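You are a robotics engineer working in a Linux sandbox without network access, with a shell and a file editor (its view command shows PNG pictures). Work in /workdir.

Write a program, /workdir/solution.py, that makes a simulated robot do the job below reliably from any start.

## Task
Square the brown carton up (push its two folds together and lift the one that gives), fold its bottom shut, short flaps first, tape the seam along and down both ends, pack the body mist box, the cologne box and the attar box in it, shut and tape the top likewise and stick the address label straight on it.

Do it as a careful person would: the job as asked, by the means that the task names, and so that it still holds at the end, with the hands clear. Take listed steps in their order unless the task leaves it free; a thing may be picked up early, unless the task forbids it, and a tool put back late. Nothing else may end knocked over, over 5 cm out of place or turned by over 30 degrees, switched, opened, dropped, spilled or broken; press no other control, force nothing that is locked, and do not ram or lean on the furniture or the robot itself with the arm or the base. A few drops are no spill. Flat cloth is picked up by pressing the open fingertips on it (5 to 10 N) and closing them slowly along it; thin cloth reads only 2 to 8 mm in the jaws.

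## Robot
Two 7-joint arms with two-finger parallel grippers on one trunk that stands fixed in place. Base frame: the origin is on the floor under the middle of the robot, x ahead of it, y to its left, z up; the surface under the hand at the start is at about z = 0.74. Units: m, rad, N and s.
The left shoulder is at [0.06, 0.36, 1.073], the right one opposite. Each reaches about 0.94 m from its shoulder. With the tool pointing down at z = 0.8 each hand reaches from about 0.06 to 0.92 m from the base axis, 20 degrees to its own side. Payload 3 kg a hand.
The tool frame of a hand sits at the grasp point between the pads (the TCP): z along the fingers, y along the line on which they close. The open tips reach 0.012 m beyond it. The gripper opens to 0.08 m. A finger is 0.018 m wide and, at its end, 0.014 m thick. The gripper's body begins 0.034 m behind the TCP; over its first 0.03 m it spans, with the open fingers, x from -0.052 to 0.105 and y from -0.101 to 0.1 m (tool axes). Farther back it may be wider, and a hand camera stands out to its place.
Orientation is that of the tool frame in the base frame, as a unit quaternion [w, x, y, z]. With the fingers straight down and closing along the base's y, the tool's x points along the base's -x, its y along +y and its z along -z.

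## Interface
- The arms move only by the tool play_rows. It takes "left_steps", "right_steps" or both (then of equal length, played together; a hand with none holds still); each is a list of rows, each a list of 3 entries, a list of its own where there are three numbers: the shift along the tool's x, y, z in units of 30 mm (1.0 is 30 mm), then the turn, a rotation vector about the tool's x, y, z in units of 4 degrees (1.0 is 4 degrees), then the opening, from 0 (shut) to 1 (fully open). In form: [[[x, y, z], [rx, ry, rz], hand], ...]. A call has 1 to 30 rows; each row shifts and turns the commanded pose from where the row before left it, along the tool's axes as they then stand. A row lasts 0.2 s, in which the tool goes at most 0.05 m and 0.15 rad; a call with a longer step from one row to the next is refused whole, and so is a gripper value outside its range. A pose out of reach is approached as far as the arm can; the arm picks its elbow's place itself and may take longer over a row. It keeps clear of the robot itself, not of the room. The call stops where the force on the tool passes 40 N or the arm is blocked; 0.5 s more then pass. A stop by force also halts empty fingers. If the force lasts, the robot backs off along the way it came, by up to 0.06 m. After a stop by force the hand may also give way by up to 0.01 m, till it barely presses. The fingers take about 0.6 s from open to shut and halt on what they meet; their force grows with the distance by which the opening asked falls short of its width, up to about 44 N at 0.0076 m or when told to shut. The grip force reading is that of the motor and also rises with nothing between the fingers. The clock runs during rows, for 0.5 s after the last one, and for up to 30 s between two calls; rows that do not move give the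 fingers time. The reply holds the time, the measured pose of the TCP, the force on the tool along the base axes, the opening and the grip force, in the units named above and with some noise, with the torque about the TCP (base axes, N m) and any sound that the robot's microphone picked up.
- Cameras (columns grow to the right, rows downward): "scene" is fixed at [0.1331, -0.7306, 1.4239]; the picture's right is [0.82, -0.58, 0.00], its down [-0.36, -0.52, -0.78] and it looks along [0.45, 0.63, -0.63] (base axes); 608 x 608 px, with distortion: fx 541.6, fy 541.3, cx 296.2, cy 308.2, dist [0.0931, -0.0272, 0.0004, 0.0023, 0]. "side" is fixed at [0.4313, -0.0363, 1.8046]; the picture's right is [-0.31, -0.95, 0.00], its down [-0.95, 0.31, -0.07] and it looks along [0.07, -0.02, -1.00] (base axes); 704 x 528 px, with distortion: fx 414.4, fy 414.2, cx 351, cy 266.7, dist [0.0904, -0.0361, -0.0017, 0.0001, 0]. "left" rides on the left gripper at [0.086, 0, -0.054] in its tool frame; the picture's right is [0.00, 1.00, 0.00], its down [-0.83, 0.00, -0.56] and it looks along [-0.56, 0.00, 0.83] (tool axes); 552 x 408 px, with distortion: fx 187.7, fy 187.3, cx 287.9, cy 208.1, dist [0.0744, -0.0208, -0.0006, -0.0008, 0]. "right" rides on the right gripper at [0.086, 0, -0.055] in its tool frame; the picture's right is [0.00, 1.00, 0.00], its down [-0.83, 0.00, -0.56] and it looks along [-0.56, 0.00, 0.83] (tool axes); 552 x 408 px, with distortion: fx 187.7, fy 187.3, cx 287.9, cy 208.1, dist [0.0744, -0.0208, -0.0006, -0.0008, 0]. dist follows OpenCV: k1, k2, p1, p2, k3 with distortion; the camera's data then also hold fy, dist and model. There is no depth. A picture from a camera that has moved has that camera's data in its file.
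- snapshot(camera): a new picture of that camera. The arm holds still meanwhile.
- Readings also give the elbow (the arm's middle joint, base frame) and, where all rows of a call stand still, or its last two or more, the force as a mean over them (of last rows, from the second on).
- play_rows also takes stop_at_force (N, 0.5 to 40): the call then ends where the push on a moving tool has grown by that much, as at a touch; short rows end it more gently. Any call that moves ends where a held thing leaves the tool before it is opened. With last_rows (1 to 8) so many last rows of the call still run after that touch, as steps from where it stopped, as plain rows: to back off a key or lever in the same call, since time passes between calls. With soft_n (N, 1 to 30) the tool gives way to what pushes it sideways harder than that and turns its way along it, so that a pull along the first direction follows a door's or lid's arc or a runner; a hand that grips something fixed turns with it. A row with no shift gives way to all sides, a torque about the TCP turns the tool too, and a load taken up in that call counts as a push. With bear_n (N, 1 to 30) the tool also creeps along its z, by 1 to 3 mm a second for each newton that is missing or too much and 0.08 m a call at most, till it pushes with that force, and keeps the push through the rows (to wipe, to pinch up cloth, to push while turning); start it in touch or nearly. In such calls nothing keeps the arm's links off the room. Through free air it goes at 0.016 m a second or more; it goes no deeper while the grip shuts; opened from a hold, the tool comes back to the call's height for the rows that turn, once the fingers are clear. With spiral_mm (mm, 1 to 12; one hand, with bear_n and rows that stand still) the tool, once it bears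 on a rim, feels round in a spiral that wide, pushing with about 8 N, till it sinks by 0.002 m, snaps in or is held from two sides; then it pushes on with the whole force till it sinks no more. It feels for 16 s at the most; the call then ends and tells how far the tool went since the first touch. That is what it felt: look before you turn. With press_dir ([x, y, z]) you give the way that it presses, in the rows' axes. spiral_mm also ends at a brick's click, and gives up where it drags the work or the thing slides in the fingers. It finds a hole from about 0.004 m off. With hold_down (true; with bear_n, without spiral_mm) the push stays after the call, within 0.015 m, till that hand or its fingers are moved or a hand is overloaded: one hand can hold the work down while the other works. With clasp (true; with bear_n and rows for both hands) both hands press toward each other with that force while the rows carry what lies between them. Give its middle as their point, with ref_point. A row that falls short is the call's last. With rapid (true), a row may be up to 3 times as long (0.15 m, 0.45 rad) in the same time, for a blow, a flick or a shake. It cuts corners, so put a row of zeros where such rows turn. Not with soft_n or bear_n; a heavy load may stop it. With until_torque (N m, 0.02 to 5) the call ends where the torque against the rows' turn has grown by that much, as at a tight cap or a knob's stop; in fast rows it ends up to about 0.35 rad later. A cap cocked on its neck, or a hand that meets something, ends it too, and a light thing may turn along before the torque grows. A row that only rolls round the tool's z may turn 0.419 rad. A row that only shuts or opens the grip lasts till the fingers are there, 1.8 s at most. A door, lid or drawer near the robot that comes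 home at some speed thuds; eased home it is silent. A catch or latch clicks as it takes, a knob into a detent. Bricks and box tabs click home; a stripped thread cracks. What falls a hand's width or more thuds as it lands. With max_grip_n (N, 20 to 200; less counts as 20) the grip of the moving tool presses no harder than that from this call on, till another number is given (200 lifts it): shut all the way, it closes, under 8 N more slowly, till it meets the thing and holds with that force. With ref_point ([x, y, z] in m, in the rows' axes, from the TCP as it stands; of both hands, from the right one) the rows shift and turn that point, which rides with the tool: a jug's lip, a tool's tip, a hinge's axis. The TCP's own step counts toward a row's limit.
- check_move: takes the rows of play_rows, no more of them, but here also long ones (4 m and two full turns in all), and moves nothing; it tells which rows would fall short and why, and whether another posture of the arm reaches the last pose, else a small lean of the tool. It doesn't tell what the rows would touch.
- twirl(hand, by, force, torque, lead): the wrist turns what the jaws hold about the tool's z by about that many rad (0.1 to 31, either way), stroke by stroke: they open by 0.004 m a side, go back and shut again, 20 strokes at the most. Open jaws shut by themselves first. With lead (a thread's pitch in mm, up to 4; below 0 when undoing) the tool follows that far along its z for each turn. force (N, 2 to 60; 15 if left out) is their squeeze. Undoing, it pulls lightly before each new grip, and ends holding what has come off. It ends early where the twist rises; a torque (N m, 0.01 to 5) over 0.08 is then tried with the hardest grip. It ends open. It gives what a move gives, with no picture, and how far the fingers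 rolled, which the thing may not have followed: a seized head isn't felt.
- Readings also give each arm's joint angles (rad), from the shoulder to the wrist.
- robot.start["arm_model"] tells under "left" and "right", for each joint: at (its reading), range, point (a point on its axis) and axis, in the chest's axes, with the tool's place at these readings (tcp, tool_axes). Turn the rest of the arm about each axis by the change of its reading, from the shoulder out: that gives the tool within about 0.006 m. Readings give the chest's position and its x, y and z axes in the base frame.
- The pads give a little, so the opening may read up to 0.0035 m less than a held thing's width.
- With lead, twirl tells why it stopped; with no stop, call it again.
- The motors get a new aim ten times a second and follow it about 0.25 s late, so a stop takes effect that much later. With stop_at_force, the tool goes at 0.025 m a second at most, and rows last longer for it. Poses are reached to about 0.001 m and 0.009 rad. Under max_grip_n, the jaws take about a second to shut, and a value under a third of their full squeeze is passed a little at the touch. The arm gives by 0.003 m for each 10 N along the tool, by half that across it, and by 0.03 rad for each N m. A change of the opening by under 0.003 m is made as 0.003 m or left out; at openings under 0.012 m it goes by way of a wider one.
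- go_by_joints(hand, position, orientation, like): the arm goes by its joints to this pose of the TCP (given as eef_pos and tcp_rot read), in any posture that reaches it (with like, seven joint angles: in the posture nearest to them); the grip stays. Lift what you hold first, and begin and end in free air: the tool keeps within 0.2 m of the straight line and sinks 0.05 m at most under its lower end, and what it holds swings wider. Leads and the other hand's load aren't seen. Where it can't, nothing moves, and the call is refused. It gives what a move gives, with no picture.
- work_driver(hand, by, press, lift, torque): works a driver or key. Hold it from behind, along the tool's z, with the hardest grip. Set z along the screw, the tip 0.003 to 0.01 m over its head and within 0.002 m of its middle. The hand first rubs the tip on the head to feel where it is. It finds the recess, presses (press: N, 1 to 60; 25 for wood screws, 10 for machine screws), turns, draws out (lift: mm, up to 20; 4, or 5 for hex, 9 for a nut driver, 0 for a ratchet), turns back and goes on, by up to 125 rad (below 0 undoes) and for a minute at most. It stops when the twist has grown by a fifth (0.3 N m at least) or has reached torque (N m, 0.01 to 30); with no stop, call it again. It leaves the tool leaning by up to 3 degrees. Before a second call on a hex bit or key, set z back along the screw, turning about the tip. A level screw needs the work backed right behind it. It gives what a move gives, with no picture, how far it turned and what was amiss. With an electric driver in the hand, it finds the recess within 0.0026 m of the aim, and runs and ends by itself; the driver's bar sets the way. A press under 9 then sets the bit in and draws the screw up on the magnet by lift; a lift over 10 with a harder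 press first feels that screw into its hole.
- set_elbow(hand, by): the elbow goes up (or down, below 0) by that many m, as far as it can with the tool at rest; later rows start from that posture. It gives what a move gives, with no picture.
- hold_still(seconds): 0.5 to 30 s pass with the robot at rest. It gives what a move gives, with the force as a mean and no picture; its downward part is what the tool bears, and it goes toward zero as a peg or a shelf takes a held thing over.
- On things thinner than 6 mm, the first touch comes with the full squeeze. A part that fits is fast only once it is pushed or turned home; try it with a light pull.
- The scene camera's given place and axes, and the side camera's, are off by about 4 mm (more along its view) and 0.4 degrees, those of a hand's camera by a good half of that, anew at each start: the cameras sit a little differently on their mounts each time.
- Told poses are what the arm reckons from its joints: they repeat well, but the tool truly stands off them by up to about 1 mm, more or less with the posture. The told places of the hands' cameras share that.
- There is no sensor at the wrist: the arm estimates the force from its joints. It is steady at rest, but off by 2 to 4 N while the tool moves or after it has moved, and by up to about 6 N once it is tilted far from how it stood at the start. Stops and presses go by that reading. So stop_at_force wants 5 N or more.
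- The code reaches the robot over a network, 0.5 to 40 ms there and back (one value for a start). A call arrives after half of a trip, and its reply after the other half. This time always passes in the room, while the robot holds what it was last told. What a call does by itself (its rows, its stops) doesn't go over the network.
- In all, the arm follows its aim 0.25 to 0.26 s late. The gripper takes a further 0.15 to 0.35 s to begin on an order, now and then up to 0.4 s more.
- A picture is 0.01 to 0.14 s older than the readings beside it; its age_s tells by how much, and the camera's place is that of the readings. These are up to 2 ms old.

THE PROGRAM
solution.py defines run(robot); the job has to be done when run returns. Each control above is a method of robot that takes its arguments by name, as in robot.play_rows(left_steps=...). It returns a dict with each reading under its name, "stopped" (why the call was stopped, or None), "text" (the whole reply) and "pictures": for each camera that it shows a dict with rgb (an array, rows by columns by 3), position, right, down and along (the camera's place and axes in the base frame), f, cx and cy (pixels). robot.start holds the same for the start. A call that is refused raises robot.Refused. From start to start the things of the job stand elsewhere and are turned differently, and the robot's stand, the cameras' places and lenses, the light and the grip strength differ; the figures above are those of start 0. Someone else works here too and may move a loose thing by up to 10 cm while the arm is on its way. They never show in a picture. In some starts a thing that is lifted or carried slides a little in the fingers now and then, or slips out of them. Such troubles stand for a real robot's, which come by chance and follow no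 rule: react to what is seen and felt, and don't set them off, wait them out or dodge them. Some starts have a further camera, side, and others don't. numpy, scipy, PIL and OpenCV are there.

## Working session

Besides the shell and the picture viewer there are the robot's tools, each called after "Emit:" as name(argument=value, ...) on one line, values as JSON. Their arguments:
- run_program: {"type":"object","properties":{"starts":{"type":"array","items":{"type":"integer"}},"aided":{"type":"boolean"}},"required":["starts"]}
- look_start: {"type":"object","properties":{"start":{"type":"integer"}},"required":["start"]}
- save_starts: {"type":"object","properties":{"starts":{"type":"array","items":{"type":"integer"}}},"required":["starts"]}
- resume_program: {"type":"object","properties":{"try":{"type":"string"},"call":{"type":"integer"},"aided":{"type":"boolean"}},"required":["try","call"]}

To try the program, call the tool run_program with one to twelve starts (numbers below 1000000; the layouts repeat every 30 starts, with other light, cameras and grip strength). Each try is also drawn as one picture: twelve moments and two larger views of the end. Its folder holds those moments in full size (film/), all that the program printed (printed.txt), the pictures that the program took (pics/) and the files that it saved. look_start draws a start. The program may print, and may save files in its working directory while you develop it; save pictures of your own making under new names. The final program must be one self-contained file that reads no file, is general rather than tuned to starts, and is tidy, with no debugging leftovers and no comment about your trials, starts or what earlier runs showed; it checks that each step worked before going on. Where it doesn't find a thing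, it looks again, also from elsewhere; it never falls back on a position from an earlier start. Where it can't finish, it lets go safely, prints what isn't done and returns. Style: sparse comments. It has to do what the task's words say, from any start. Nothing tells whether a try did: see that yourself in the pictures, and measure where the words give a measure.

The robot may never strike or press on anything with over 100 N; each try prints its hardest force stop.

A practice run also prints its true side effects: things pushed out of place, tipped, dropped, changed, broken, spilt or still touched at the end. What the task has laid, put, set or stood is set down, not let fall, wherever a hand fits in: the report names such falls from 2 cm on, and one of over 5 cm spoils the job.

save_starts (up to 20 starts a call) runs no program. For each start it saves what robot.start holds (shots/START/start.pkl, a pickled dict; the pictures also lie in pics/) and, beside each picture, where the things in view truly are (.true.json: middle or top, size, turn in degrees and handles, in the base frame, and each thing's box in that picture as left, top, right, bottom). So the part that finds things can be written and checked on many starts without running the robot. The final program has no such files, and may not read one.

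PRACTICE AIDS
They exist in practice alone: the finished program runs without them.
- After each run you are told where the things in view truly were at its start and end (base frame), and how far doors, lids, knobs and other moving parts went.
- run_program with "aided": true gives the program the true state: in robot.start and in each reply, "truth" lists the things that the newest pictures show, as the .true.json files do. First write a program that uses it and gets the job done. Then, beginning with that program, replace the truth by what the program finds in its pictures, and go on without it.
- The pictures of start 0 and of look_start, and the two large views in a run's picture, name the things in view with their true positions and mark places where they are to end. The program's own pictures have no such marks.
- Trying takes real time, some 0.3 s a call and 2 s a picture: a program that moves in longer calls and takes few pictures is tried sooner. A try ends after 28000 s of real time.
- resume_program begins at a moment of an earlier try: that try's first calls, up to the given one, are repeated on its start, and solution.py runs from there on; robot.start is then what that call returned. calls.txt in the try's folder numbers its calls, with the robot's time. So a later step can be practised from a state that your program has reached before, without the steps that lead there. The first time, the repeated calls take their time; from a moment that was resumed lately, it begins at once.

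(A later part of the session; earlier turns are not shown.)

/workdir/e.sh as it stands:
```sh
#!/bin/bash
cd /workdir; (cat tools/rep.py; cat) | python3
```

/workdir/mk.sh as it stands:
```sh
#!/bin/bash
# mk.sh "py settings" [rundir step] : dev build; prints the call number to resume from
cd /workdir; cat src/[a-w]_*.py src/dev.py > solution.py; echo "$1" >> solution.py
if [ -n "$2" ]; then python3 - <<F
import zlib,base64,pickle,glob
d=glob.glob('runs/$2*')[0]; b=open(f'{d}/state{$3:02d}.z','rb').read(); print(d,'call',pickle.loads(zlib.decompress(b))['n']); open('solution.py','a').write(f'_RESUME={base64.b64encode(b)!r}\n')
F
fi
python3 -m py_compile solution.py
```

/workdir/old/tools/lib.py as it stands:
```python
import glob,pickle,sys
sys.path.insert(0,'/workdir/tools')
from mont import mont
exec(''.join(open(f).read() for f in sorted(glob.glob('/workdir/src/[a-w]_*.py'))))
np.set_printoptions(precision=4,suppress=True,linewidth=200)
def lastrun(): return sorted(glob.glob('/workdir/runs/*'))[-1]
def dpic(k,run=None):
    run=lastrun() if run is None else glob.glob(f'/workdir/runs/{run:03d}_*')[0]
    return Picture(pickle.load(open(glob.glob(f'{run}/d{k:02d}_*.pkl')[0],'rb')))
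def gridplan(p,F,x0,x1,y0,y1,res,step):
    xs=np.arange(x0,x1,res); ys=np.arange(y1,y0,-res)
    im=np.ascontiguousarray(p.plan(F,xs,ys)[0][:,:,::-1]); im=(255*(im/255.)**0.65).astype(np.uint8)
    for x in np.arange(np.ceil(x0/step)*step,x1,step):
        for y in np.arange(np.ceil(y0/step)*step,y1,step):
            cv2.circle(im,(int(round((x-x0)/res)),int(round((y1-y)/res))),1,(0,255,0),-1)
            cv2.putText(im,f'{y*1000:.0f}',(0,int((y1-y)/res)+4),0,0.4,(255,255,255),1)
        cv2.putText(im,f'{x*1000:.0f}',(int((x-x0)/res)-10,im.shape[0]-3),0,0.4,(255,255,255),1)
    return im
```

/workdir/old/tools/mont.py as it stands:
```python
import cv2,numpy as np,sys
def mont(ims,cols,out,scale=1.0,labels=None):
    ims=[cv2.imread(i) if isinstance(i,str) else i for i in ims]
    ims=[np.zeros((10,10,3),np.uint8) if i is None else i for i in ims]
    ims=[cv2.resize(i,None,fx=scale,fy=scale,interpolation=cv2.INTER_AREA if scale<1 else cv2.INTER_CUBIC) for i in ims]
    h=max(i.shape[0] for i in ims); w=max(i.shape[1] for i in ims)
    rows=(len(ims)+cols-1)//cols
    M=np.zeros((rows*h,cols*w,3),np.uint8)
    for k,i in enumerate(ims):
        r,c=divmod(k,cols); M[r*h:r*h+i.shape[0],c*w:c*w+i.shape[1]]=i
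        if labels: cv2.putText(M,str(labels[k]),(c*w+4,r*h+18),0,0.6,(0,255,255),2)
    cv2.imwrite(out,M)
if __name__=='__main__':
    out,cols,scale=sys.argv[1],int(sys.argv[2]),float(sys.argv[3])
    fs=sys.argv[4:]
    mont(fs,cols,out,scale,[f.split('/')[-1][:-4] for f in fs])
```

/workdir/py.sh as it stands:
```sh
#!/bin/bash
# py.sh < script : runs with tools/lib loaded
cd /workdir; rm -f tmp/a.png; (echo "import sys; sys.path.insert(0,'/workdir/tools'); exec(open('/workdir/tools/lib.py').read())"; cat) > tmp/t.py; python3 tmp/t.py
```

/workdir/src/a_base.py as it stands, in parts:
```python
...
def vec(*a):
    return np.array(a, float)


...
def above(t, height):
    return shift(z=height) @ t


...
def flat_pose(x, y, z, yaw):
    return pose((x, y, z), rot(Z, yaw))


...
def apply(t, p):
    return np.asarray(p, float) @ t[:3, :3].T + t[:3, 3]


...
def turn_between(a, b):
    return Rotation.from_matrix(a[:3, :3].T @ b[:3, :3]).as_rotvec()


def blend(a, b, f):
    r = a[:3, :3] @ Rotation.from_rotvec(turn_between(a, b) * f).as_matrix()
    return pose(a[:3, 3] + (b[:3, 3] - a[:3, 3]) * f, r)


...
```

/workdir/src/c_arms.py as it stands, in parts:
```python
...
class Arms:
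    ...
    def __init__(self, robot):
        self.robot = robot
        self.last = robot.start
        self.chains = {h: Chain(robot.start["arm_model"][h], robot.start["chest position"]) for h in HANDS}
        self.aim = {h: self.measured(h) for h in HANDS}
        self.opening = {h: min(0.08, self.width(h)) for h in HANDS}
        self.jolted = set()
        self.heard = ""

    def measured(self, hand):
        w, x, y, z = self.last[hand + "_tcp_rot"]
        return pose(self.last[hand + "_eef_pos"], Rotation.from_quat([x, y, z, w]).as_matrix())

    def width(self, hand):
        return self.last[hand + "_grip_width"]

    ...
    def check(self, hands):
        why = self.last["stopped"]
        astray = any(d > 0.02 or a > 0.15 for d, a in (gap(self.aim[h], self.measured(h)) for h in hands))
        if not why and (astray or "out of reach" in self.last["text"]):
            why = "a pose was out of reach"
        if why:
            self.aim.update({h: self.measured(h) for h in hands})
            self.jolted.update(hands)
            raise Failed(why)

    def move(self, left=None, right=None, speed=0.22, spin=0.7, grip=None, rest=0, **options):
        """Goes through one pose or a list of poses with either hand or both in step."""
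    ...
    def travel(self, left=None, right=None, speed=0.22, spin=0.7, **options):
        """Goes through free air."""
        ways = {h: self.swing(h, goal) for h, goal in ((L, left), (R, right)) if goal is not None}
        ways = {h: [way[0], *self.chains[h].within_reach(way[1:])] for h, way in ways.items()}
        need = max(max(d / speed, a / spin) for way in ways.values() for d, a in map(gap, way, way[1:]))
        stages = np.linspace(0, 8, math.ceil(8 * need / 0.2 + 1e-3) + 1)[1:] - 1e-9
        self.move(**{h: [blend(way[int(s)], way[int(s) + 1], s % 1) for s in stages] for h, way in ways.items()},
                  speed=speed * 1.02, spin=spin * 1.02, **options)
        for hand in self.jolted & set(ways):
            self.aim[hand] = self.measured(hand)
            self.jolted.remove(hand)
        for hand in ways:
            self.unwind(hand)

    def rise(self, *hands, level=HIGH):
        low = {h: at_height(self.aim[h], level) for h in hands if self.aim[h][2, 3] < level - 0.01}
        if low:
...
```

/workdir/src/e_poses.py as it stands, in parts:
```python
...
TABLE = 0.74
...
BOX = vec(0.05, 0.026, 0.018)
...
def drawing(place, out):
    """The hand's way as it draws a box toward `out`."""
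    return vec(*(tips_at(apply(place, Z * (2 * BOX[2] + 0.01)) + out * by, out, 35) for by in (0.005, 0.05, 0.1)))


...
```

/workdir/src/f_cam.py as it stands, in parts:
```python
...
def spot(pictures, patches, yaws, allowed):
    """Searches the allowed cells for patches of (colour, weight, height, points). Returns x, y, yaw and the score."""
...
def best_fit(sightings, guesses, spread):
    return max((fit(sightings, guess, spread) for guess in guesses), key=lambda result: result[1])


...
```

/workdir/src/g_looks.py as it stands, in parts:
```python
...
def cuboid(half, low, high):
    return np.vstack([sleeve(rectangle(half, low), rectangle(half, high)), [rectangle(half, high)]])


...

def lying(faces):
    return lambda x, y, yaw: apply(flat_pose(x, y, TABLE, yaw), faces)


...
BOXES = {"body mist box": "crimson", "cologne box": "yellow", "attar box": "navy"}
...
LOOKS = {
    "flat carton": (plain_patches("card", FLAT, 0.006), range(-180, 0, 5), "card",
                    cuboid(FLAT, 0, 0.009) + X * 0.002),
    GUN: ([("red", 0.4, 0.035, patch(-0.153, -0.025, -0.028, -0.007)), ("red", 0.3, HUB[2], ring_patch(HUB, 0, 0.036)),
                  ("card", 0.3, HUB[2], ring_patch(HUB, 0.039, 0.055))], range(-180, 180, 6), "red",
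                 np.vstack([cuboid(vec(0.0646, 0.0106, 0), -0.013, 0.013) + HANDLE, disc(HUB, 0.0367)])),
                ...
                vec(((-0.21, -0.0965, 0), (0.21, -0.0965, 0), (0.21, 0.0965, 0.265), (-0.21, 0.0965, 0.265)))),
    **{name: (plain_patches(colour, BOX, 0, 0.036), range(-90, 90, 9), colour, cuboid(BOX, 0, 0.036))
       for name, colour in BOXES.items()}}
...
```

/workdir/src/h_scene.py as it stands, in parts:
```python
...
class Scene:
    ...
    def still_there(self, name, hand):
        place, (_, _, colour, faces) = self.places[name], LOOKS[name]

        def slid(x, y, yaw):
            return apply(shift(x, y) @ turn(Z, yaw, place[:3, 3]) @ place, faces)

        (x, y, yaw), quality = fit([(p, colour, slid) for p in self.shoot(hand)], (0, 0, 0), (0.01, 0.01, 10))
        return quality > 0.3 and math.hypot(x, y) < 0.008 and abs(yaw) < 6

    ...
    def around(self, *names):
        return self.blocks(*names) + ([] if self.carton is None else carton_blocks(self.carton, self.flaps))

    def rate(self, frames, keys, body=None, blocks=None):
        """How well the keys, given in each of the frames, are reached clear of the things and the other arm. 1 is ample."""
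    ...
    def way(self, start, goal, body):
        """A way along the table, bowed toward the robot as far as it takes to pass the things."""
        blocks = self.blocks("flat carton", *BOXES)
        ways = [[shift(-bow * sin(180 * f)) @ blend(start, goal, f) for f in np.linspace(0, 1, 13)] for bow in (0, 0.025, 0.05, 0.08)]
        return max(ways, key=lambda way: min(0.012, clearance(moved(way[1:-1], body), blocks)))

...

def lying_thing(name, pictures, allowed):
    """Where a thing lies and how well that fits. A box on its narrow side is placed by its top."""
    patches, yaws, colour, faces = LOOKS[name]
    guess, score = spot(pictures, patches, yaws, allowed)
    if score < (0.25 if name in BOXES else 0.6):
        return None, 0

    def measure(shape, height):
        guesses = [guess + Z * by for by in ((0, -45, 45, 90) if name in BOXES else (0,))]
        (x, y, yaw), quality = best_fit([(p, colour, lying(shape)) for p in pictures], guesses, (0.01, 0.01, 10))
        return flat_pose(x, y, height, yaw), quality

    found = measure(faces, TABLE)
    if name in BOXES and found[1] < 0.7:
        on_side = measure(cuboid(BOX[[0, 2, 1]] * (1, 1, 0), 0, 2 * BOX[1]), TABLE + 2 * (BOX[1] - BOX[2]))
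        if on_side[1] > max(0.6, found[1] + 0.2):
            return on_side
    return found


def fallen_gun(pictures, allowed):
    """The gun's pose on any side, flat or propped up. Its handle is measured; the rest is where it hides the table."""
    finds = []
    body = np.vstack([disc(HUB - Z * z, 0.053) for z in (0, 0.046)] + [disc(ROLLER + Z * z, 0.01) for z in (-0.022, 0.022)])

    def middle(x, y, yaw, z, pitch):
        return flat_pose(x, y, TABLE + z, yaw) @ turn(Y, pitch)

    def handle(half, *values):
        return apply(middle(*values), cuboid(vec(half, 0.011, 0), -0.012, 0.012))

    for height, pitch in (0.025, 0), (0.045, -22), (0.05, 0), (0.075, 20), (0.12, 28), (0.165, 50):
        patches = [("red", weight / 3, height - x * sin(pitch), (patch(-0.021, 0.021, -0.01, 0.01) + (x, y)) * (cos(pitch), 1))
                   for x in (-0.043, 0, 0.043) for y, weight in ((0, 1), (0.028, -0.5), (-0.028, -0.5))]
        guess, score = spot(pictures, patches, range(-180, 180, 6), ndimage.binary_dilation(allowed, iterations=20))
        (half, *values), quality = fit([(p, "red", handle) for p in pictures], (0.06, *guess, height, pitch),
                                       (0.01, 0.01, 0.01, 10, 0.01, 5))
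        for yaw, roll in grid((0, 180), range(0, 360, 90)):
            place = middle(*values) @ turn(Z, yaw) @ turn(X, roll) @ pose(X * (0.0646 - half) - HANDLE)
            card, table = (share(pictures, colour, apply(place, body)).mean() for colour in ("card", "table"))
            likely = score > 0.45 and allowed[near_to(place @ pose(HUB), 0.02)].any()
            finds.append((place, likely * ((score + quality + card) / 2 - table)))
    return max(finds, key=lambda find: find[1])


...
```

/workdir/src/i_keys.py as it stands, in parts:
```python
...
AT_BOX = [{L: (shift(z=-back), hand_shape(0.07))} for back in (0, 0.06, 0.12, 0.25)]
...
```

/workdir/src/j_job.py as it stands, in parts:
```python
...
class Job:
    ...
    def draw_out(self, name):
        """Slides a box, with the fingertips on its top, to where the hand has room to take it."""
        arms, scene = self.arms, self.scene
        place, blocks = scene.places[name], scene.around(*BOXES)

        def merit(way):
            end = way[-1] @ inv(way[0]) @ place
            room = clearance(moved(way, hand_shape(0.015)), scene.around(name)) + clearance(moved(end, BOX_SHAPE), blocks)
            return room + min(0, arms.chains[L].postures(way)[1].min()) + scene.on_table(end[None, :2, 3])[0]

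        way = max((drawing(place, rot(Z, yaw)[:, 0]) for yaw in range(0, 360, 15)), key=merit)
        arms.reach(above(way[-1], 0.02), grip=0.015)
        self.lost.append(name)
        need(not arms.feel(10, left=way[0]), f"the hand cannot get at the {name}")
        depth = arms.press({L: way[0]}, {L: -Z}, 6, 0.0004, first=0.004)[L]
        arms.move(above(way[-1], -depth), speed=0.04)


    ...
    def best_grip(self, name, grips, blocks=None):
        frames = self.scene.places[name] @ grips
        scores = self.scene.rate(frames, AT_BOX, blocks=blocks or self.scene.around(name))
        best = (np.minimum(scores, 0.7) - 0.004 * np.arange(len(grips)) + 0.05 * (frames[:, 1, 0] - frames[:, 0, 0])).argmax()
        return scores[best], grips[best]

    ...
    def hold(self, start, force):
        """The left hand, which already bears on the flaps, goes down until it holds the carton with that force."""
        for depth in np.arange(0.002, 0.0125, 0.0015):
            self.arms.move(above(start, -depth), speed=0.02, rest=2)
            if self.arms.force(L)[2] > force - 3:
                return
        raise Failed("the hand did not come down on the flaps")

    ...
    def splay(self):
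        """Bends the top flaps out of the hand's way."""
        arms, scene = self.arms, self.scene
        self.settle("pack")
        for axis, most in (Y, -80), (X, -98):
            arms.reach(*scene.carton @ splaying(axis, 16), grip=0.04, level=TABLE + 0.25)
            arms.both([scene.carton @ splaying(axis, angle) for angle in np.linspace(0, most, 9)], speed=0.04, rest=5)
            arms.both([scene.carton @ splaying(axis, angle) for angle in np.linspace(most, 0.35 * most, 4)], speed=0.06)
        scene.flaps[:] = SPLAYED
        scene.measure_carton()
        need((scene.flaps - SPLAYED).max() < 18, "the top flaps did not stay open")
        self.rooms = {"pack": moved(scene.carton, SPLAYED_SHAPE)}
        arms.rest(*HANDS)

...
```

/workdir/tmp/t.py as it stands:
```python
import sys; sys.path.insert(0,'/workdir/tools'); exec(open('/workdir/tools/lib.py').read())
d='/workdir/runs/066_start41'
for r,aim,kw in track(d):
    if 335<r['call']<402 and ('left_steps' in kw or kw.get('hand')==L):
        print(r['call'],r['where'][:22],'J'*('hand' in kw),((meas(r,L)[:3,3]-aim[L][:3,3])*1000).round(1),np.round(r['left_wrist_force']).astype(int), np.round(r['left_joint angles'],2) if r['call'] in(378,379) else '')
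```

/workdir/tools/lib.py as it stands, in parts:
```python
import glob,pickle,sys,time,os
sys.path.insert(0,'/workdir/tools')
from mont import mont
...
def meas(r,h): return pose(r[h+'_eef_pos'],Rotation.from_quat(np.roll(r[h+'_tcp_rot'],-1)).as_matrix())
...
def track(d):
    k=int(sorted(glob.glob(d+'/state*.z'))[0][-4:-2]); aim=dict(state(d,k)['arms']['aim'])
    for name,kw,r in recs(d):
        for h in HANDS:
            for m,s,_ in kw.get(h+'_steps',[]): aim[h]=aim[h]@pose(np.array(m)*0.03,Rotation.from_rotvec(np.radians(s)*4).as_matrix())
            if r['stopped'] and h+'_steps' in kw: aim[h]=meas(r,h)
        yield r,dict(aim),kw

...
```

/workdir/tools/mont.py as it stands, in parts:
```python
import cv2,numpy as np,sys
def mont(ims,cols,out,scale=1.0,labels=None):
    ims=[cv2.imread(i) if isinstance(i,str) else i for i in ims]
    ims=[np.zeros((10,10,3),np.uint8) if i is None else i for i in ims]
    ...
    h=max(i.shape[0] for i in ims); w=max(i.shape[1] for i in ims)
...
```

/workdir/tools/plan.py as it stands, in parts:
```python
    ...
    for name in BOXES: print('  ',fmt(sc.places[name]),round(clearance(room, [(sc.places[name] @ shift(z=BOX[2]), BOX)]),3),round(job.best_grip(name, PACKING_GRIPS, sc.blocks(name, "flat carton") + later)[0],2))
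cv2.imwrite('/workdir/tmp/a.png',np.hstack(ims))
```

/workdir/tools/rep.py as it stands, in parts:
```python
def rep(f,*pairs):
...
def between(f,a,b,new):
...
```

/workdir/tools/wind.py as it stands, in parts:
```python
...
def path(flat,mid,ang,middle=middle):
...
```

```bash
cd /workdir && cat > tools/drift.py <<'E'
import sys; sys.path.insert(0,'/workdir/tools'); exec(open('/workdir/tools/lib.py').read())
ds=sorted(glob.glob(f'/workdir/runs/{sys.argv[1]}*'))[:int(sys.argv[2]) if len(sys.argv)>2 else 5]
im=np.full((len(ds)*160,1400,3),255,np.uint8)
for i,d in enumerate(ds):
    for r,aim,kw in track(d):
        for j,h in enumerate(HANDS):
            x=j*700+r['call']; y=i*160+80; im[y-50:y+51:50,x]=200
            if kw.get('hand')==h: im[y-70:y+70,x]=(200,200,100)
            if r['stopped'] and h+'_steps' in kw: im[y-70:y+70,x]=(200,100,200)
            if h+'_steps' in kw and np.linalg.norm(r[h+'_wrist_force'])<6.5:
                for e,c in zip((meas(r,h)[:3,3]-aim[h][:3,3])*1e4,((0,0,255),(0,160,0),(255,0,0))): cv2.circle(im,(x,int(y-np.clip(e,-78,78))),1,c,-1)
    cv2.putText(im,d[-7:],(0,i*160+15),0,0.5,(0,0,0))
cv2.imwrite('/workdir/tmp/a.png',im)
E
python3 tools/drift.py 066
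```

```text
(no output)
```

View /workdir/tmp/a.png

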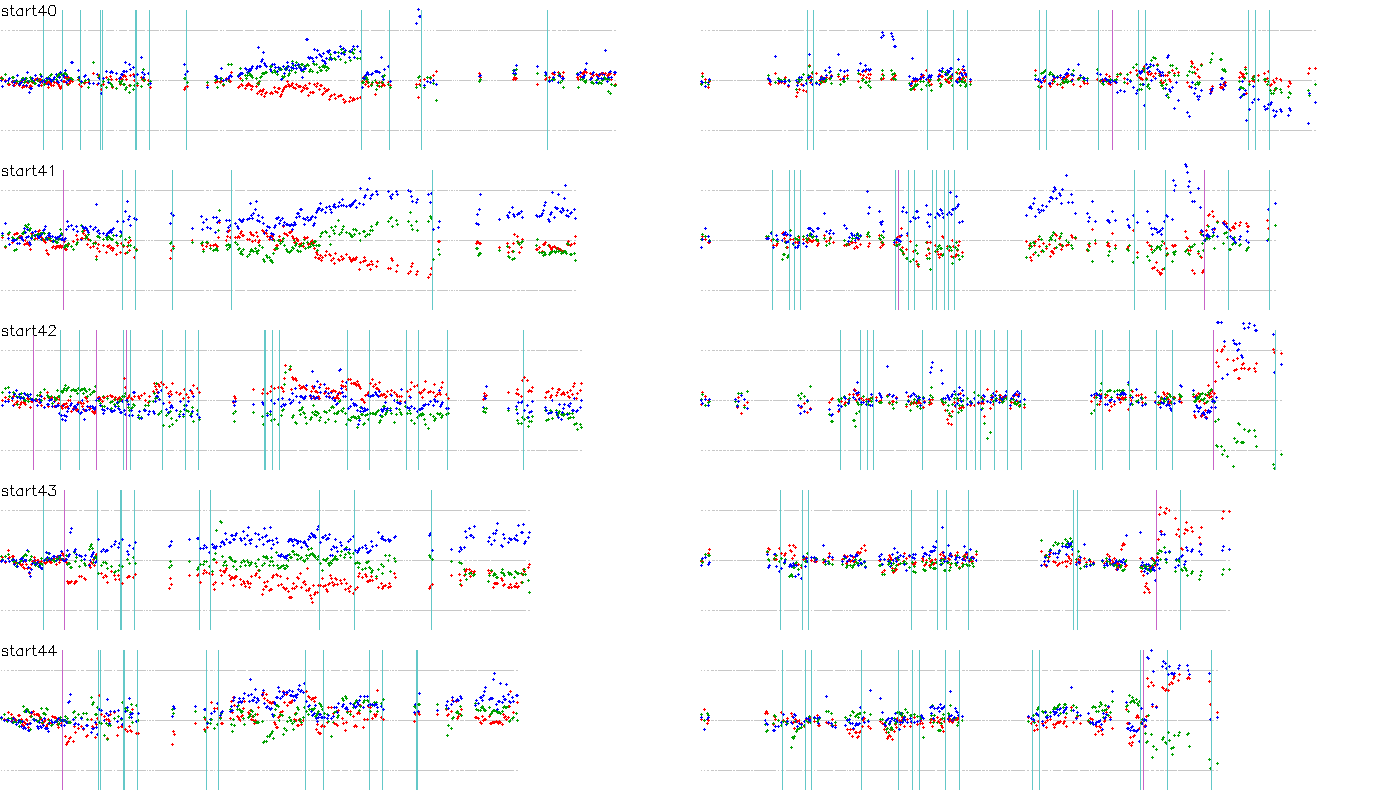

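```bash
cd /workdir && ./py.sh <<'E'
for s,lo,hi,h in (40,0,215,L),(40,280,360,L),(41,330,430,L),(43,0,400,R):
    d=f'/workdir/runs/066_start{s}'; E=[]
    for r,aim,kw in track(d):
        if lo<r['call']<hi and h+'_steps' in kw and np.linalg.norm(r[h+'_wrist_force'])<6 and r[h+'_grip_width']>0.055 and r[h+'_eef_pos'][2]>1.0:
            E.append([*(meas(r,h)[:3,3]-aim[h][:3,3]),*aim[h][:3,:3]@turn_between(aim[h],meas(r,h))])
    E=np.array(E)*1000; print(s,len(E),E.mean(0).round(1),E.std(0).round(1))
E
grep -B12 -A3 "did not stick" runs/066_start71/log.txt | cut -c1-150; grep -B3 "did not stay open" runs/066_start43/log.txt | cut -c1-150
```

```text
40 30 [-0.2 -0.2  0.3 -0.2 -0.4  0.2] [0.3 0.5 0.7 2.4 2.1 3.2]
40 22 [-1.4  1.8  2.3 -1.2 -0.1 -0.7] [0.6 0.8 0.6 2.5 2.4 1.7]
41 14 [-2.   1.1  3.8 -2.6 -0.4 -2.5] [0.4 0.4 0.5 2.  3.  1.6]
43 53 [ 0.1  0.2  0.2  0.1 -0.4  0.5] [0.4 0.8 0.7 2.8 2.3 2.5]
#471 tape.shut t=840.9 R[0.4683,-0.5278,1.0802] F[-1,-4,-6] w0.0217 | gun=[504,-504,1059]y9t1
#472 tape.shut t=846.1 R[0.7191,0.1785,1.0803] F[-4,1,-5] w0.0217 | gun=[721,199,1037]y-180t90
#473 tape.shut t=848.6 R[0.7188,0.1786,0.9568] F[-8,0,-4] w0.0217 | gun=[721,199,913]y-180t90
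#474 hop.roll_tape t=850.1 R[0.7051,0.1786,0.9565] F[-3,0,-6] w0.0217 | gun=[708,199,913]y-180t90
#475 press.touch t=851.6 R[0.694,0.1784,0.9563] F[0,-1,-4] w0.0217 | gun=[696,199,913]y180t90
#476 press.roll t=852.7 R[0.6946,0.1781,0.9569] F[1,1,-3] w0.0217 
#477 press.roll t=853.9 R[0.6946,0.1781,0.9569] F[1,1,-3] w0.0217 
#478 press.roll t=855.0 R[0.6948,0.1782,0.9571] F[1,1,-4] w0.0217 | gun=[697,199,914]y-180t90
#479 press.roll t=856.1 R[0.6946,0.1776,0.9574] F[2,0,-4] w0.022 | gun=[697,198,914]y180t90
#480 press.roll t=857.8 R[0.6948,0.1778,0.9742] F[1,0,-5] w0.022 | gun=[697,198,931]y-180t90
#481 press.roll t=859.6 R[0.695,0.1775,0.9939] F[1,0,-7] w0.022 | gun=[697,198,950]y-180t90
#482 leave.tape t=860.9 R[0.729,0.1795,0.9935] F[-4,0,-7] w0.0217 | gun=[731,200,950]y-179t90
!FAILED the tape did not stick shut tape roll_tape roll
pic 89 fail scene 
#484 put_down.let_go t=862.5 L[0.4529,0.1762,0.8584] F[-1,-1,18] w0.0444 R[0.729,0.1793,0.9938] F[-4,0,-6] w0.0217 
#485 put_down.let_go t=864.2 R[0.7287,0.1792,1.1494] F[-5,-1,-5] w0.0217 | gun=[731,200,1106]y-179t90
pic 38 measure_carton.splay left 
pic 39 measure_carton.splay right 
@carton 39 s0.26 0.68 0.71 (0.535,0.059,-147) err 2,3,-0.6 skew -2 [-47, -52, -41, -21]
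!FAILED the top flaps did not stay open splay
```

```bash
cd /workdir && ./e.sh <<'E'
rep('c_arms.py','        self.jolted = set()\n','        self.agreed = {h: 4 for h in HANDS}\n',
'            self.jolted.update(hands)\n','            self.agreed.update({h: 0 for h in hands})\n',
'''        for hand in self.jolted & set(ways):
            self.aim[hand] = self.measured(hand)
            self.jolted.remove(hand)
        for hand in ways:
''','''        for hand in ways:
            if self.width(hand) > 0.03 or not self.agreed[hand]:
                self.agreed[hand] += 1
                self.aim[hand] = blend(self.aim[hand], self.measured(hand), 1 / min(5, self.agreed[hand]))
''','"""Goes through free air."""','"""Goes through free air, where the measured pose shows how far the commanded one has crept."""')
E
cat tools/roll.py; grep -B12 -A1 "did not stick" runs/064_start82/log.txt | cut -c1-130; sed -n '/== 10/,$p' runs/066_start41/log.txt | grep -A9 -m1 "hop.roll" | cut -c1-130; sed -n '/== 10/,$p' runs/066_start71/log.txt | grep -E "@carton" | head -5;  sed -n '/== 10/,$p' runs/066_start41/log.txt | grep -E "@carton" | tail -2
```

```text
exec(open('/workdir/tools/lib.py').read())
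import re
d=glob.glob('/workdir/runs/'+sys.argv[1]+'*')[0] if len(sys.argv)>1 else lastrun(); lo,hi=(map(int,sys.argv[2:4]) if len(sys.argv)>2 else (0,9999))
log=open(d+'/log.txt').read().split('\n'); Ks={}; tail={}
for l in log:
    if l.startswith('@carton') and 'NOT' not in l: K=eval(re.search(r'\(.*?\)',l)[0])
    m=re.match(r'!?#(\d+) ',l)
    if m and 'K' in dir(): Ks[int(m[1])]=K; tail[int(m[1])]=re.sub(r'gun=\S+|heard: |\|','',re.split(r' w0\.\d+',l)[-1]).strip()[:70]
top=UPENDED
for r,aim,kw in track(d):
    if 'touch' in r['where']: top=UPENDED if meas(r,R)[2,3]>0.975 else UPRIGHT
    if lo<=r['call']<=hi and 'tape' in r['where']+'tape'*('roll' in r['where']) and not re.match('hover|take|put',r['where']):
        if 'right_steps' not in kw: print(r['call'],'L',np.round(r['left_wrist_force']).astype(int).tolist(),tail[r['call']]); continue
        m=meas(r,R); rol=inv(GUN_GRIP)@pose(ROLLER); k=Ks[r['call']]
        if 'touch' in r['where']: top=UPENDED if (m@rol)[2,3]>0.83 else UPRIGHT
        K=flat_pose(*k[:2],top+SHUT,k[2]); a,b=[(inv(K)@t@rol)[[0,2],3]*1000 for t in (aim[R],m)]
        print(r['call'],r['where'][:4],b.round().astype(int).tolist(),'lag',(a-b).round(1).tolist(),'F',(np.array(r['right_wrist_force'])@K[:3,:3]).round().astype(int).tolist(),round(r['right_grip_width']*1e4),tail[r['call']])
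#165 take.tape t=302.9 R[0.5031,-0.4937,0.7892] F[-2,1,-3] w0.0218 | gun=[542,-474,773]y2t1
#166 tape.shut t=306.2 R[0.5048,-0.4941,1.1485] F[-1,0,-4] w0.0218 | gun=[544,-475,1133]y2t1
#167 tape.shut t=310.1 R[0.6624,0.0989,1.1495] F[0,1,-6] w0.0218 | gun=[657,114,1107]y-151t90
#168 tape.shut t=312.6 R[0.6607,0.0973,1.0254] F[0,1,-4] w0.0218 | gun=[655,113,983]y-151t90
#169 hop.roll_tape t=314.2 R[0.6501,0.091,1.0252] F[0,0,-5] w0.0218 | gun=[644,106,982]y-151t90
#170 press.touch t=315.7 R[0.6391,0.0848,1.0252] F[2,0,-6] w0.0218 | gun=[633,101,983]y-151t91
#171 press.roll t=316.8 R[0.6395,0.0846,1.0251] F[4,3,-6] w0.0218 
#172 press.roll t=318.0 R[0.6396,0.085,1.0257] F[6,3,-8] w0.0224 
#173 press.roll t=319.7 R[0.6393,0.0848,1.0438] F[4,4,-6] w0.0224 | gun=[634,100,1001]y-150t90
#174 press.roll t=320.8 R[0.6395,0.0851,1.044] F[6,4,-6] w0.0229 
#175 press.roll t=322.6 R[0.6399,0.0852,1.0625] F[6,4,-6] w0.023 | gun=[634,101,1019]y-151t90
#176 leave.tape t=324.2 R[0.6699,0.1029,1.0615] F[-1,0,-6] w0.0218 | gun=[664,118,1018]y-150t90
!FAILED the tape did not stick shut tape roll_tape roll
pic 31 fail scene 
#467 hop.roll_tape t=835.9 R[0.7034,0.1785,0.9571] F[2,1,-6] w0.022 | gun=[706,179,914]y-178t90
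#468 press.touch t=837.4 R[0.6916,0.1783,0.9568] F[4,0,-6] w0.022 | gun=[695,179,914]y-179t90
#469 press.roll t=839.2 R[0.6924,0.1774,0.9572] F[6,0,-5] w0.0253 heard: rip 
#470 press.roll t=840.9 R[0.6924,0.1778,0.9751] F[4,-1,-6] w0.0253 heard: rip | gun=[694,178,931]y-179t90
#471 press.roll t=842.6 R[0.6918,0.1779,0.994] F[4,0,-7] w0.0253 heard: rip | gun=[694,178,950]y-179t90
#472 hop.roll_tape t=846.5 R[0.6625,0.1776,1.0301] F[1,0,-5] w0.022 | gun=[665,178,984]y-179t90
#473 press.roll t=848.1 R[0.6625,0.1784,1.0215] F[2,-1,3] w0.022 heard: rip | gun=[665,179,975]y-180t90
#474 press.roll t=850.0 R[0.6357,0.178,1.027] F[2,1,1] w0.022 heard: rip | gun=[642,178,981]y-179t90
#475 press.roll t=852.1 R[0.604,0.1779,1.0318] F[2,0,3] w0.022 heard: rip | gun=[613,178,986]y-180t90
#476 roll_tape.tape t=853.4 L[0.4504,0.1755,0.89] F[-4,0,-1] w0.0444 
@carton 80 s0.40 0.85 0.85 (0.506,0.118,-141) err -1,0,-0.6 skew -1 [75, 77, 2, 1]
@carton 82 s0.44 0.90 0.88 (0.485,0.173,-179) err -1,1,0.0 skew 1 [74, 76, -2, -1]
@carton 84 s0.54 0.79 0.79 (0.485,0.174,-179) err -1,1,0.3 skew 1 [82, 82, 69, 72]
@carton 86 s0.52 0.78 0.79 (0.484,0.176,-179) err -1,2,-0.2 skew 1 [84, 90, 92, 90]
@carton 91 s0.54 0.75 0.76 (0.485,0.173,-179) err -1,-0,0.2 skew 1 [89, 91, 89, 54]
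@carton 74 s0.51 0.74 0.76 (0.484,0.177,-180) err -0,3,-0.5 skew 1 [84, 91, 92, 92]
@carton 81 s0.56 0.87 0.87 (0.483,0.174,-178) err -1,0,0.6 skew 0 [82, 83, 83, 82]
```

```bash
cd /workdir && ./e.sh <<'E'
rep('j_job.py','np.arange(0.002, 0.0125, 0.0015)','np.arange(0.002, 0.016, 0.0015)')
E
./mk.sh "_FAILS=4; _UPTO=7; _HOOK='job.lost=[\"body mist box\"]'" 064_start89 6
```

```text
runs/064_start89 call 257
```

Emit:
resume_program(try="runs/064_start89", call=275, aided=true)

```text
start 89: the program ran to its end; ended at 922 s after 308 calls; force stops 0; side effects: none; picture: runs/067_start89/film.png
truly, at the start (base frame, m): brown carton middle [0.495, -0.19, 0.742], turned -90.0 degrees; body mist box middle [0.433, -0.021, 0.758], turned 74.0 degrees; brown carton inside top [0.45, -0.19, 0.813], turned -90.0 degrees; cologne box middle [0.574, -0.021, 0.758], turned 149.0 degrees; attar box middle [0.436, 0.154, 0.758], turned 40.0 degrees; address label middle [0.688, -0.06, 0.815], turned -90.0 degrees; brown carton back wall middle [0.495, -0.33, 0.751], turned to 178.0 degrees (shut 90.0, open 0.0); brown carton back top flap middle [0.581, -0.33, 0.751], turned to 0.0 degrees (shut 90.0, open 0.0); brown carton right wall middle [0.495, -0.36, 0.744], turned to 2.0 degrees (shut 90.0, open 0.0); brown carton right top flap middle [0.577, -0.36, 0.744], turned to -0.0 degrees (shut 90.0, open 0.0); brown carton back bottom flap middle [0.409, -0.33, 0.751], turned to 0.0 degrees (shut 90.0, open 0.0); brown carton right bottom flap middle [0.412, -0.36, 0.744], turned to -0.0 degrees (shut 90.0, open 0.0); label feeder middle [0.731, -0.06, 0.777], turned -90.0 degrees; brown carton front top flap middle [0.581, -0.19, 0.742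], turned to 0.0 degrees (shut 90.0, open 0.0); red tape gun middle [0.554, -0.606, 0.769], turned 10.0 degrees; brown carton left wall middle [0.495, -0.16, 0.748], turned to 2.0 degrees (shut 90.0, open 0.0)
truly, at the end (base frame, m): brown carton middle [0.557, -0.006, 0.792], turned -148.0 degrees; body mist box middle [0.673, 0.233, 0.766], turned -65.0 degrees; brown carton inside top [0.519, 0.055, 0.748], turned -148.0 degrees; cologne box middle [0.829, 0.166, 0.758], turned -144.0 degrees; attar box middle [0.43, 0.31, 0.758], turned 180.0 degrees; address label middle [0.688, -0.06, 0.815], turned -90.0 degrees; brown carton left top flap middle [0.631, 0.123, 0.862], turned to -50.8 degrees (shut 90.0, open 0.0); brown carton left wall middle [0.607, 0.109, 0.792], turned to 90.7 degrees (shut 90.0, open 0.0); brown carton left bottom flap middle [0.576, 0.091, 0.746], turned to 89.9 degrees (shut 90.0, open 0.0); brown carton back top flap middle [0.471, 0.137, 0.87], turned to -40.7 degrees (shut 90.0, open 0.0); brown carton back wall middle [0.483, 0.117, 0.792], turned to 89.3 degrees (shut 90.0, open 0.0); brown carton back bottom flap middle [0.502, 0.087, 0.742], turned to 90.2 degrees (shut 90.0, open 0.0); brown carton front bottom flap middle [0.538, 0.024, 0.742], turned to 90.2 degrees (shut 90.0, open 0.0); brown carton front top flap middle [0.569, -0.025, 0.871], turned to -39.3 degrees (shut 90.0, open 0.0); brown carton right bottom flap middle [0.464, 0.02, 0.746], turned to 89.9 degrees (shut 90.0, open 0.0); label feeder middle [0.731, -0.06, 0.777], turned -90.0 degrees
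truly, parts that move: brown carton back wall turns from 90 (shut) to 0 (open) degrees: 178 at the start, 45 to 178 on the way, 89.3 at the end; brown carton back top flap turns from 90 (shut) to 0 (open) degrees: 0 at the start, -79.2 to 7.8 on the way, -40.7 at the end; brown carton right wall turns from 90 (shut) to 0 (open) degrees: 2 at the start, 2 to 135 on the way, 90.7 at the end; brown carton right top flap turns from 90 (shut) to 0 (open) degrees: -0 at the start, -98.1 to -0 on the way, -51.4 at the end; brown carton back bottom flap turns from 90 (shut) to 0 (open) degrees: 0 at the start, -1.4 to 90.4 on the way, 90.2 at the end; brown carton right bottom flap turns from 90 (shut) to 0 (open) degrees: -0 at the start, -0 to 154.7 on the way, 89.9 at the end; brown carton front top flap turns from 90 (shut) to 0 (open) degrees: 0 at the start, -76.9 to 3.4 on the way, -39.3 at the end; brown carton left wall turns from 90 (shut) to 0 (open) degrees: 2 at the start, 2 to 135 on the way, 90.7 at the end
Stopped at 6 packing the body mist box Failed('the body mist box could not be taken')
```

```bash
cd /workdir && grep -E "^[!@=]|draw_out" runs/067*/log.txt | cut -c1-170 | head -50
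```

```text
== 6 packing the body mist box call 257 real 627
@is_packed 2 body mist box False
@carton 4 s0.26 0.71 0.70 (0.525,0.058,-150) err -1,-0,0.1 skew -0 [-51, -52, -40, -38]
@see body mist box s0.57 0.40 0.26 0.36 0.64 0.93 0.92 0.62 0.76 (0.686,0.150,-49) err -2,0,-84.8
#277 draw_out.park t=543.2 L[0.7318,0.227,1.0494] F[3,-1,0] w0.0149 
#278 draw_out.park t=546.4 L[0.7617,0.2265,0.8318] F[2,-2,-2] w0.0149 
#279 draw_out.park t=551.2 L[0.6935,0.1581,0.8117] F[3,-1,1] w0.0149 
#280 draw_out.park t=552.3 L[0.6935,0.1582,0.8117] F[3,0,2] w0.0149 
#281 draw_out.park t=553.6 L[0.6944,0.1586,0.8068] F[3,-1,4] w0.0149 | body m=[688,150,766]y-102t90
#282 draw_out.park t=554.7 L[0.694,0.1588,0.8067] F[3,1,6] w0.015 | body m=[688,150,766]y-166t90
#283 draw_out.park t=555.8 L[0.694,0.1587,0.8065] F[4,4,15] w0.0149 | body m=[688,150,766]y32t90
#284 draw_out.park t=557.0 L[0.6934,0.1577,0.807] F[2,0,2] w0.0149 | body m=[688,150,766]y105t90
#285 draw_out.park t=558.1 L[0.6939,0.1578,0.8068] F[3,0,7] w0.0149 | body m=[688,150,766]y-129t90
#286 draw_out.park t=561.0 L[0.7609,0.2246,0.8046] F[2,-1,1] w0.0149 | body m=[686,149,766]y-173t90
@carton 10 s0.27 0.69 0.69 (0.526,0.058,-150) err -1,-0,0.0 skew -0 [-51, -51, -42, -38]
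@see body mist box s0.57 0.42 0.27 0.38 0.66 0.92 0.91 0.62 0.78 (0.683,0.149,-49) err -3,0,34.4
#298 draw_out.park t=581.3 L[0.7279,0.2262,1.0497] F[2,0,-1] w0.0152 
#299 draw_out.park t=583.8 L[0.7586,0.2242,0.8312] F[4,1,-1] w0.0152 
#300 draw_out.park t=588.5 L[0.6904,0.1567,0.8111] F[2,-2,2] w0.0152 
#301 draw_out.park t=589.7 L[0.6903,0.1567,0.8108] F[2,-2,1] w0.0152 
#302 draw_out.park t=591.0 L[0.6905,0.1568,0.8072] F[2,-1,4] w0.0153 | body m=[686,149,766]y-135t90
#303 draw_out.park t=592.1 L[0.6909,0.1568,0.8071] F[1,-1,6] w0.0153 | body m=[686,149,766]y-139t90
#304 draw_out.park t=593.2 L[0.6913,0.1568,0.8069] F[2,-1,5] w0.0152 | body m=[686,149,766]y31t90
#305 draw_out.park t=594.3 L[0.6915,0.1569,0.8067] F[1,0,11] w0.0154 | body m=[686,149,766]y-144t90
#306 draw_out.park t=595.5 L[0.6914,0.1572,0.8066] F[4,1,8] w0.0152 | body m=[686,149,766]y-39t90
#307 draw_out.park t=598.4 L[0.7567,0.224,0.8037] F[2,0,0] w0.0152 | body m=[683,148,766]y43t90
@carton 16 s0.27 0.70 0.69 (0.526,0.058,-150) err -1,-0,0.1 skew -0 [-51, -51, -42, -38]
@see body mist box s0.58 0.33 0.30 0.35 0.67 0.91 0.91 0.64 0.79 (0.680,0.149,-48) err -3,1,-1.0
#319 draw_out.park t=616.7 L[0.7397,0.2253,1.0496] F[2,-1,0] w0.0146 
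#320 draw_out.park t=619.3 L[0.754,0.2236,0.8309] F[2,-4,1] w0.0146 
#321 draw_out.park t=624.0 L[0.6868,0.1555,0.8113] F[1,0,0] w0.0146 
#322 draw_out.park t=625.1 L[0.6868,0.1557,0.8112] F[1,-1,0] w0.0146 
#323 draw_out.park t=626.4 L[0.6871,0.1561,0.8071] F[3,1,2] w0.0146 | body m=[683,148,766]y-145t90
#324 draw_out.park t=627.5 L[0.6872,0.156,0.807] F[2,1,3] w0.0146 | body m=[683,148,766]y71t90
#325 draw_out.park t=628.7 L[0.6875,0.156,0.8069] F[3,1,6] w0.0146 | body m=[683,148,766]y163t90
#326 draw_out.park t=631.6 L[0.7535,0.2229,0.8029] F[2,-1,0] w0.0146 
@carton 22 s0.27 0.72 0.72 (0.525,0.058,-150) err -2,-0,0.0 skew -0 [-51, -51, -42, -40]
@see body mist box s0.54 0.84 0.82 0.65 0.05 (0.712,0.178,-47) err 29,30,60.0
#338 draw_out.park t=650.5 L[0.7655,0.2708,1.0486] F[0,1,0] w0.0149 
#339 draw_out.park t=653.8 L[0.7649,0.271,0.8152] F[2,-3,1] w0.0149 
#340 draw_out.park t=658.5 L[0.7171,0.1876,0.796] F[2,-2,0] w0.0149 
#341 draw_out.park t=659.6 L[0.7172,0.1878,0.7961] F[2,-2,0] w0.0149 
#342 draw_out.park t=660.9 L[0.7176,0.1883,0.7911] F[3,0,2] w0.0149 | body m=[713,179,758]y-136t180
#343 draw_out.park t=662.1 L[0.7176,0.1883,0.791] F[3,1,4] w0.0149 
#344 draw_out.park t=665.0 L[0.7645,0.2701,0.7908] F[1,-5,7] w0.0144 | cologn=[829,166,758]y-144t0 body m=[739,239,759]y-152t178
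@carton 28 s0.27 0.70 0.71 (0.526,0.059,-150) err -1,0,0.1 skew -0 [-51, -51, -42, -24]
@see body mist box s0.55 0.80 0.48 0.80 0.09 (0.738,0.239,-61) err -1,-0,0.7
@see body mist box s0.75 0.98 0.12 0.13 0.38 (0.739,0.239,-62) err -0,0,-0.0
@still_there 34 body mist box left 0.99 True
@see body mist box s0.71 0.98 0.97 0.98 0.38 (0.820,0.309,0) err 0,-1,0.2
```

```bash
cd /workdir && sed -n '/@still_there 34/,$p' runs/067*/log.txt | grep -E "^[!@=]|grasp" | cut -c1-170 | sed -n 5,40p; ls runs/067*/ | grep -E "d0(4|5).*png" | tr '\n' ' '
```

```text
@see body mist box s0.71 0.98 0.97 0.98 0.38 (0.820,0.309,0) err 0,-1,0.2
@still_there 36 body mist box left 0.99 True
#381 grasp.take t=714.9 L[0.7845,0.3095,0.8092] F[2,-2,0] w0.07 
#382 grasp.take t=717.0 L[0.7846,0.309,0.7739] F[4,-3,1] w0.07 
#383 grasp.take t=719.6 L[0.7846,0.3088,0.7739] F[4,-3,1] w0.0512 
!#386 carry.pack t=724.9 L[0.6016,0.1635,1.0148] F[3,-2,0] w0.0204 heard: thud stopped in row 6 (left hand): the held thing left the tool; the commanded pose is now the m
!FAILED stopped in row 6 (left hand): the held thing left the tool; the comman pack carry reach travel
@is_packed 39 body mist box False
@carton 41 s0.27 0.70 0.71 (0.519,0.056,-148) err -0,0,-0.4 skew -0 [-51, -51, -42, -25]
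@see body mist box s0.61 0.45 0.45 0.32 0.11 0.92 0.92 0.91 0.03 (0.671,0.233,-81) err -2,-0,73.8
@see body mist box s0.68 0.00 0.47 0.28 0.00 1.00 1.00 0.99 0.00 (0.673,0.233,-82) err -0,-0,73.3
@still_there 47 body mist box left 0.11 False
@see body mist box s0.68 0.00 0.22 0.43 0.00 0.99 0.99 0.99 0.03 (0.673,0.233,-82) err -0,0,73.4
@still_there 49 body mist box left 0.12 False
@see body mist box s0.68 0.01 0.24 0.25 0.03 1.00 1.00 1.00 0.00 (0.673,0.233,-82) err -0,0,73.4
@still_there 51 body mist box left 0.04 False
@see body mist box s0.68 0.00 0.42 0.26 0.01 1.00 0.99 0.99 0.00 (0.673,0.233,-82) err -0,-0,73.3
@still_there 53 body mist box left 0.12 False
@see body mist box s0.68 0.00 0.24 0.41 0.00 1.00 0.99 0.98 0.00 (0.672,0.233,-82) err -1,-0,73.4
@still_there 55 body mist box left 0.08 False
!FAILED the body mist box could not be taken park take_box take
@see body mist box s0.68 0.00 0.22 0.25 0.03 0.98 0.98 0.98 0.03 (0.673,0.233,-82) err -0,-0,73.3
@still_there 58 body mist box left 0.14 False
@see body mist box s0.68 0.16 0.23 0.40 0.00 0.99 0.99 0.98 0.03 (0.672,0.233,-82) err -1,-0,73.3
@still_there 60 body mist box left 0.06 False
@see body mist box s0.68 0.00 0.23 0.27 0.01 0.99 0.99 0.98 0.03 (0.673,0.233,-82) err -0,0,73.3
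@still_there 62 body mist box left 0.04 False
@see body mist box s0.68 0.00 0.19 0.40 0.00 0.99 0.98 0.99 0.03 (0.672,0.233,-82) err -1,-0,73.3
@still_there 64 body mist box left 0.01 False
@see body mist box s0.68 0.00 0.21 0.26 0.03 0.98 0.98 0.98 0.03 (0.673,0.233,-82) err -0,-0,73.3
@still_there 66 body mist box left 0.03 False
!FAILED the body mist box could not be taken park take_box take
@see body mist box s0.68 0.01 0.25 0.40 0.00 1.00 0.99 0.99 0.00 (0.673,0.233,-82) err -0,-0,73.3
@still_there 69 body mist box left 0.04 False
@see body mist box s0.68 0.00 0.40 0.42 0.01 1.00 1.00 0.99 0.00 (0.673,0.233,-82) err -0,0,73.4
@still_there 71 body mist box left 0.11 False
d040_measure_carton.find_lost_left.png d041_measure_carton.find_lost_right.png d042_survey.find_lost_left.png d043_survey.find_lost_right.png d044_survey.find_lost_left.png d045_survey.find_lost_right.png d046_hover.take_left.png d047_still_there.g_left.png d048_hover.take_left.png d049_still_there.g_left.png d050_hover.take_left.png d051_still_there.g_left.png d052_hover.take_left.png d053_still_there.g_left.png d054_hover.take_left.png d055_still_there.g_left.png d056_fail_scene.png d057_hover.take_left.png d058_still_there.g_left.png d059_hover.take_left.png 
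```

```bash
cd /workdir && ./e.sh <<'E'
between('h_scene.py','def lying_thing(','def fallen_gun(','''def faces_of(name, z):
    """A thing's outline. A box on its narrow side or on end is placed so high that its top is where it would be."""
    if name not in BOXES:
        return LOOKS[name][3]
    upward = np.abs(2 * (BOX - BOX[2]) + TABLE - z).argmin()
    return cuboid(vec(*np.delete(BOX, upward), 0), TABLE - z, 2 * BOX[2])


def lying_thing(name, pictures, allowed):
    """Where a thing lies and how well that fits."""
    patches, yaws, colour, _ = LOOKS[name]
    guess, score = spot(pictures, patches, yaws, allowed)
    if score < (0.25 if name in BOXES else 0.6):
        return None, 0

    def measure(z):
        guesses = [guess + Z * by for by in ((0, -45, 45, 90) if name in BOXES else (0,))]
        (x, y, yaw), quality = best_fit([(p, colour, lying(faces_of(name, z), z)) for p in pictures], guesses, (0.01, 0.01, 10))
        return flat_pose(x, y, z, yaw), quality

    found = measure(TABLE)
    if name in BOXES and found[1] < 0.7:
        tipped = max(map(measure, TABLE + 2 * (BOX[:2] - BOX[2])), key=lambda find: find[1])
        if tipped[1] > max(0.6, found[1] + 0.2):
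            return tipped
    return found


''')
rep('h_scene.py','place, (_, _, colour, faces) = self.places[name], LOOKS[name]\n','place = self.places[name]\n        colour, faces = LOOKS[name][2], faces_of(name, place[2, 3])\n')
rep('g_looks.py','''def lying(faces):
    return lambda x, y, yaw: apply(flat_pose(x, y, TABLE, yaw), faces)''','''def lying(faces, z):
    return lambda x, y, yaw: apply(flat_pose(x, y, z, yaw), faces)''','colour, cuboid(BOX, 0, 0.036))','colour, None)')
rep('e_poses.py','for by in (0.005, 0.05, 0.1)','for by in (-0.003, 0.05, 0.1)')
rep('j_job.py','arms.move(above(way[-1], -depth), speed=0.04)','arms.move(above(way[-1], -depth - 0.002), speed=0.04)',
'.max() < 18, "the top','.max() < 24, "the top',
'''        scores = self.scene.rate(frames, AT_BOX, blocks=blocks or self.scene.around(name))
''','''        on_end = self.scene.places[name][2, 3] > TABLE + 0.04
        scores = self.scene.rate(frames, AT_BOX, blocks=blocks or self.scene.around(name)) - 2 * on_end
''')
E
cat tools/rep.py; grep -n "def fallen_gun" src/h_scene.py; ./mk.sh "_FAILS=4; _UPTO=10; _PEEK=(8,); _HOOK='job.lost=[\"body mist box\"]'" 064_start89 6
```

```text
def rep(f,*pairs):
    p='/workdir/'+(f if '/' in f else 'src/'+f); s=open(p).read()
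    for a,b in zip(pairs[::2],pairs[1::2]):
        assert s.count(a)==1,(s.count(a),a)
        s=s.replace(a,b)
    open(p,'w').write(s)
def between(f,a,b,new):
    p='/workdir/'+(f if '/' in f else 'src/'+f); s=open(p).read(); assert s.count(a)==1,(s.count(a),a); i=s.index(a); j=s.index(b,i+1) if b else len(s)
    open(p,'w').write(s[:i]+new+s[j:])
235:def fallen_gun(pictures, allowed):
runs/064_start89 call 257
```

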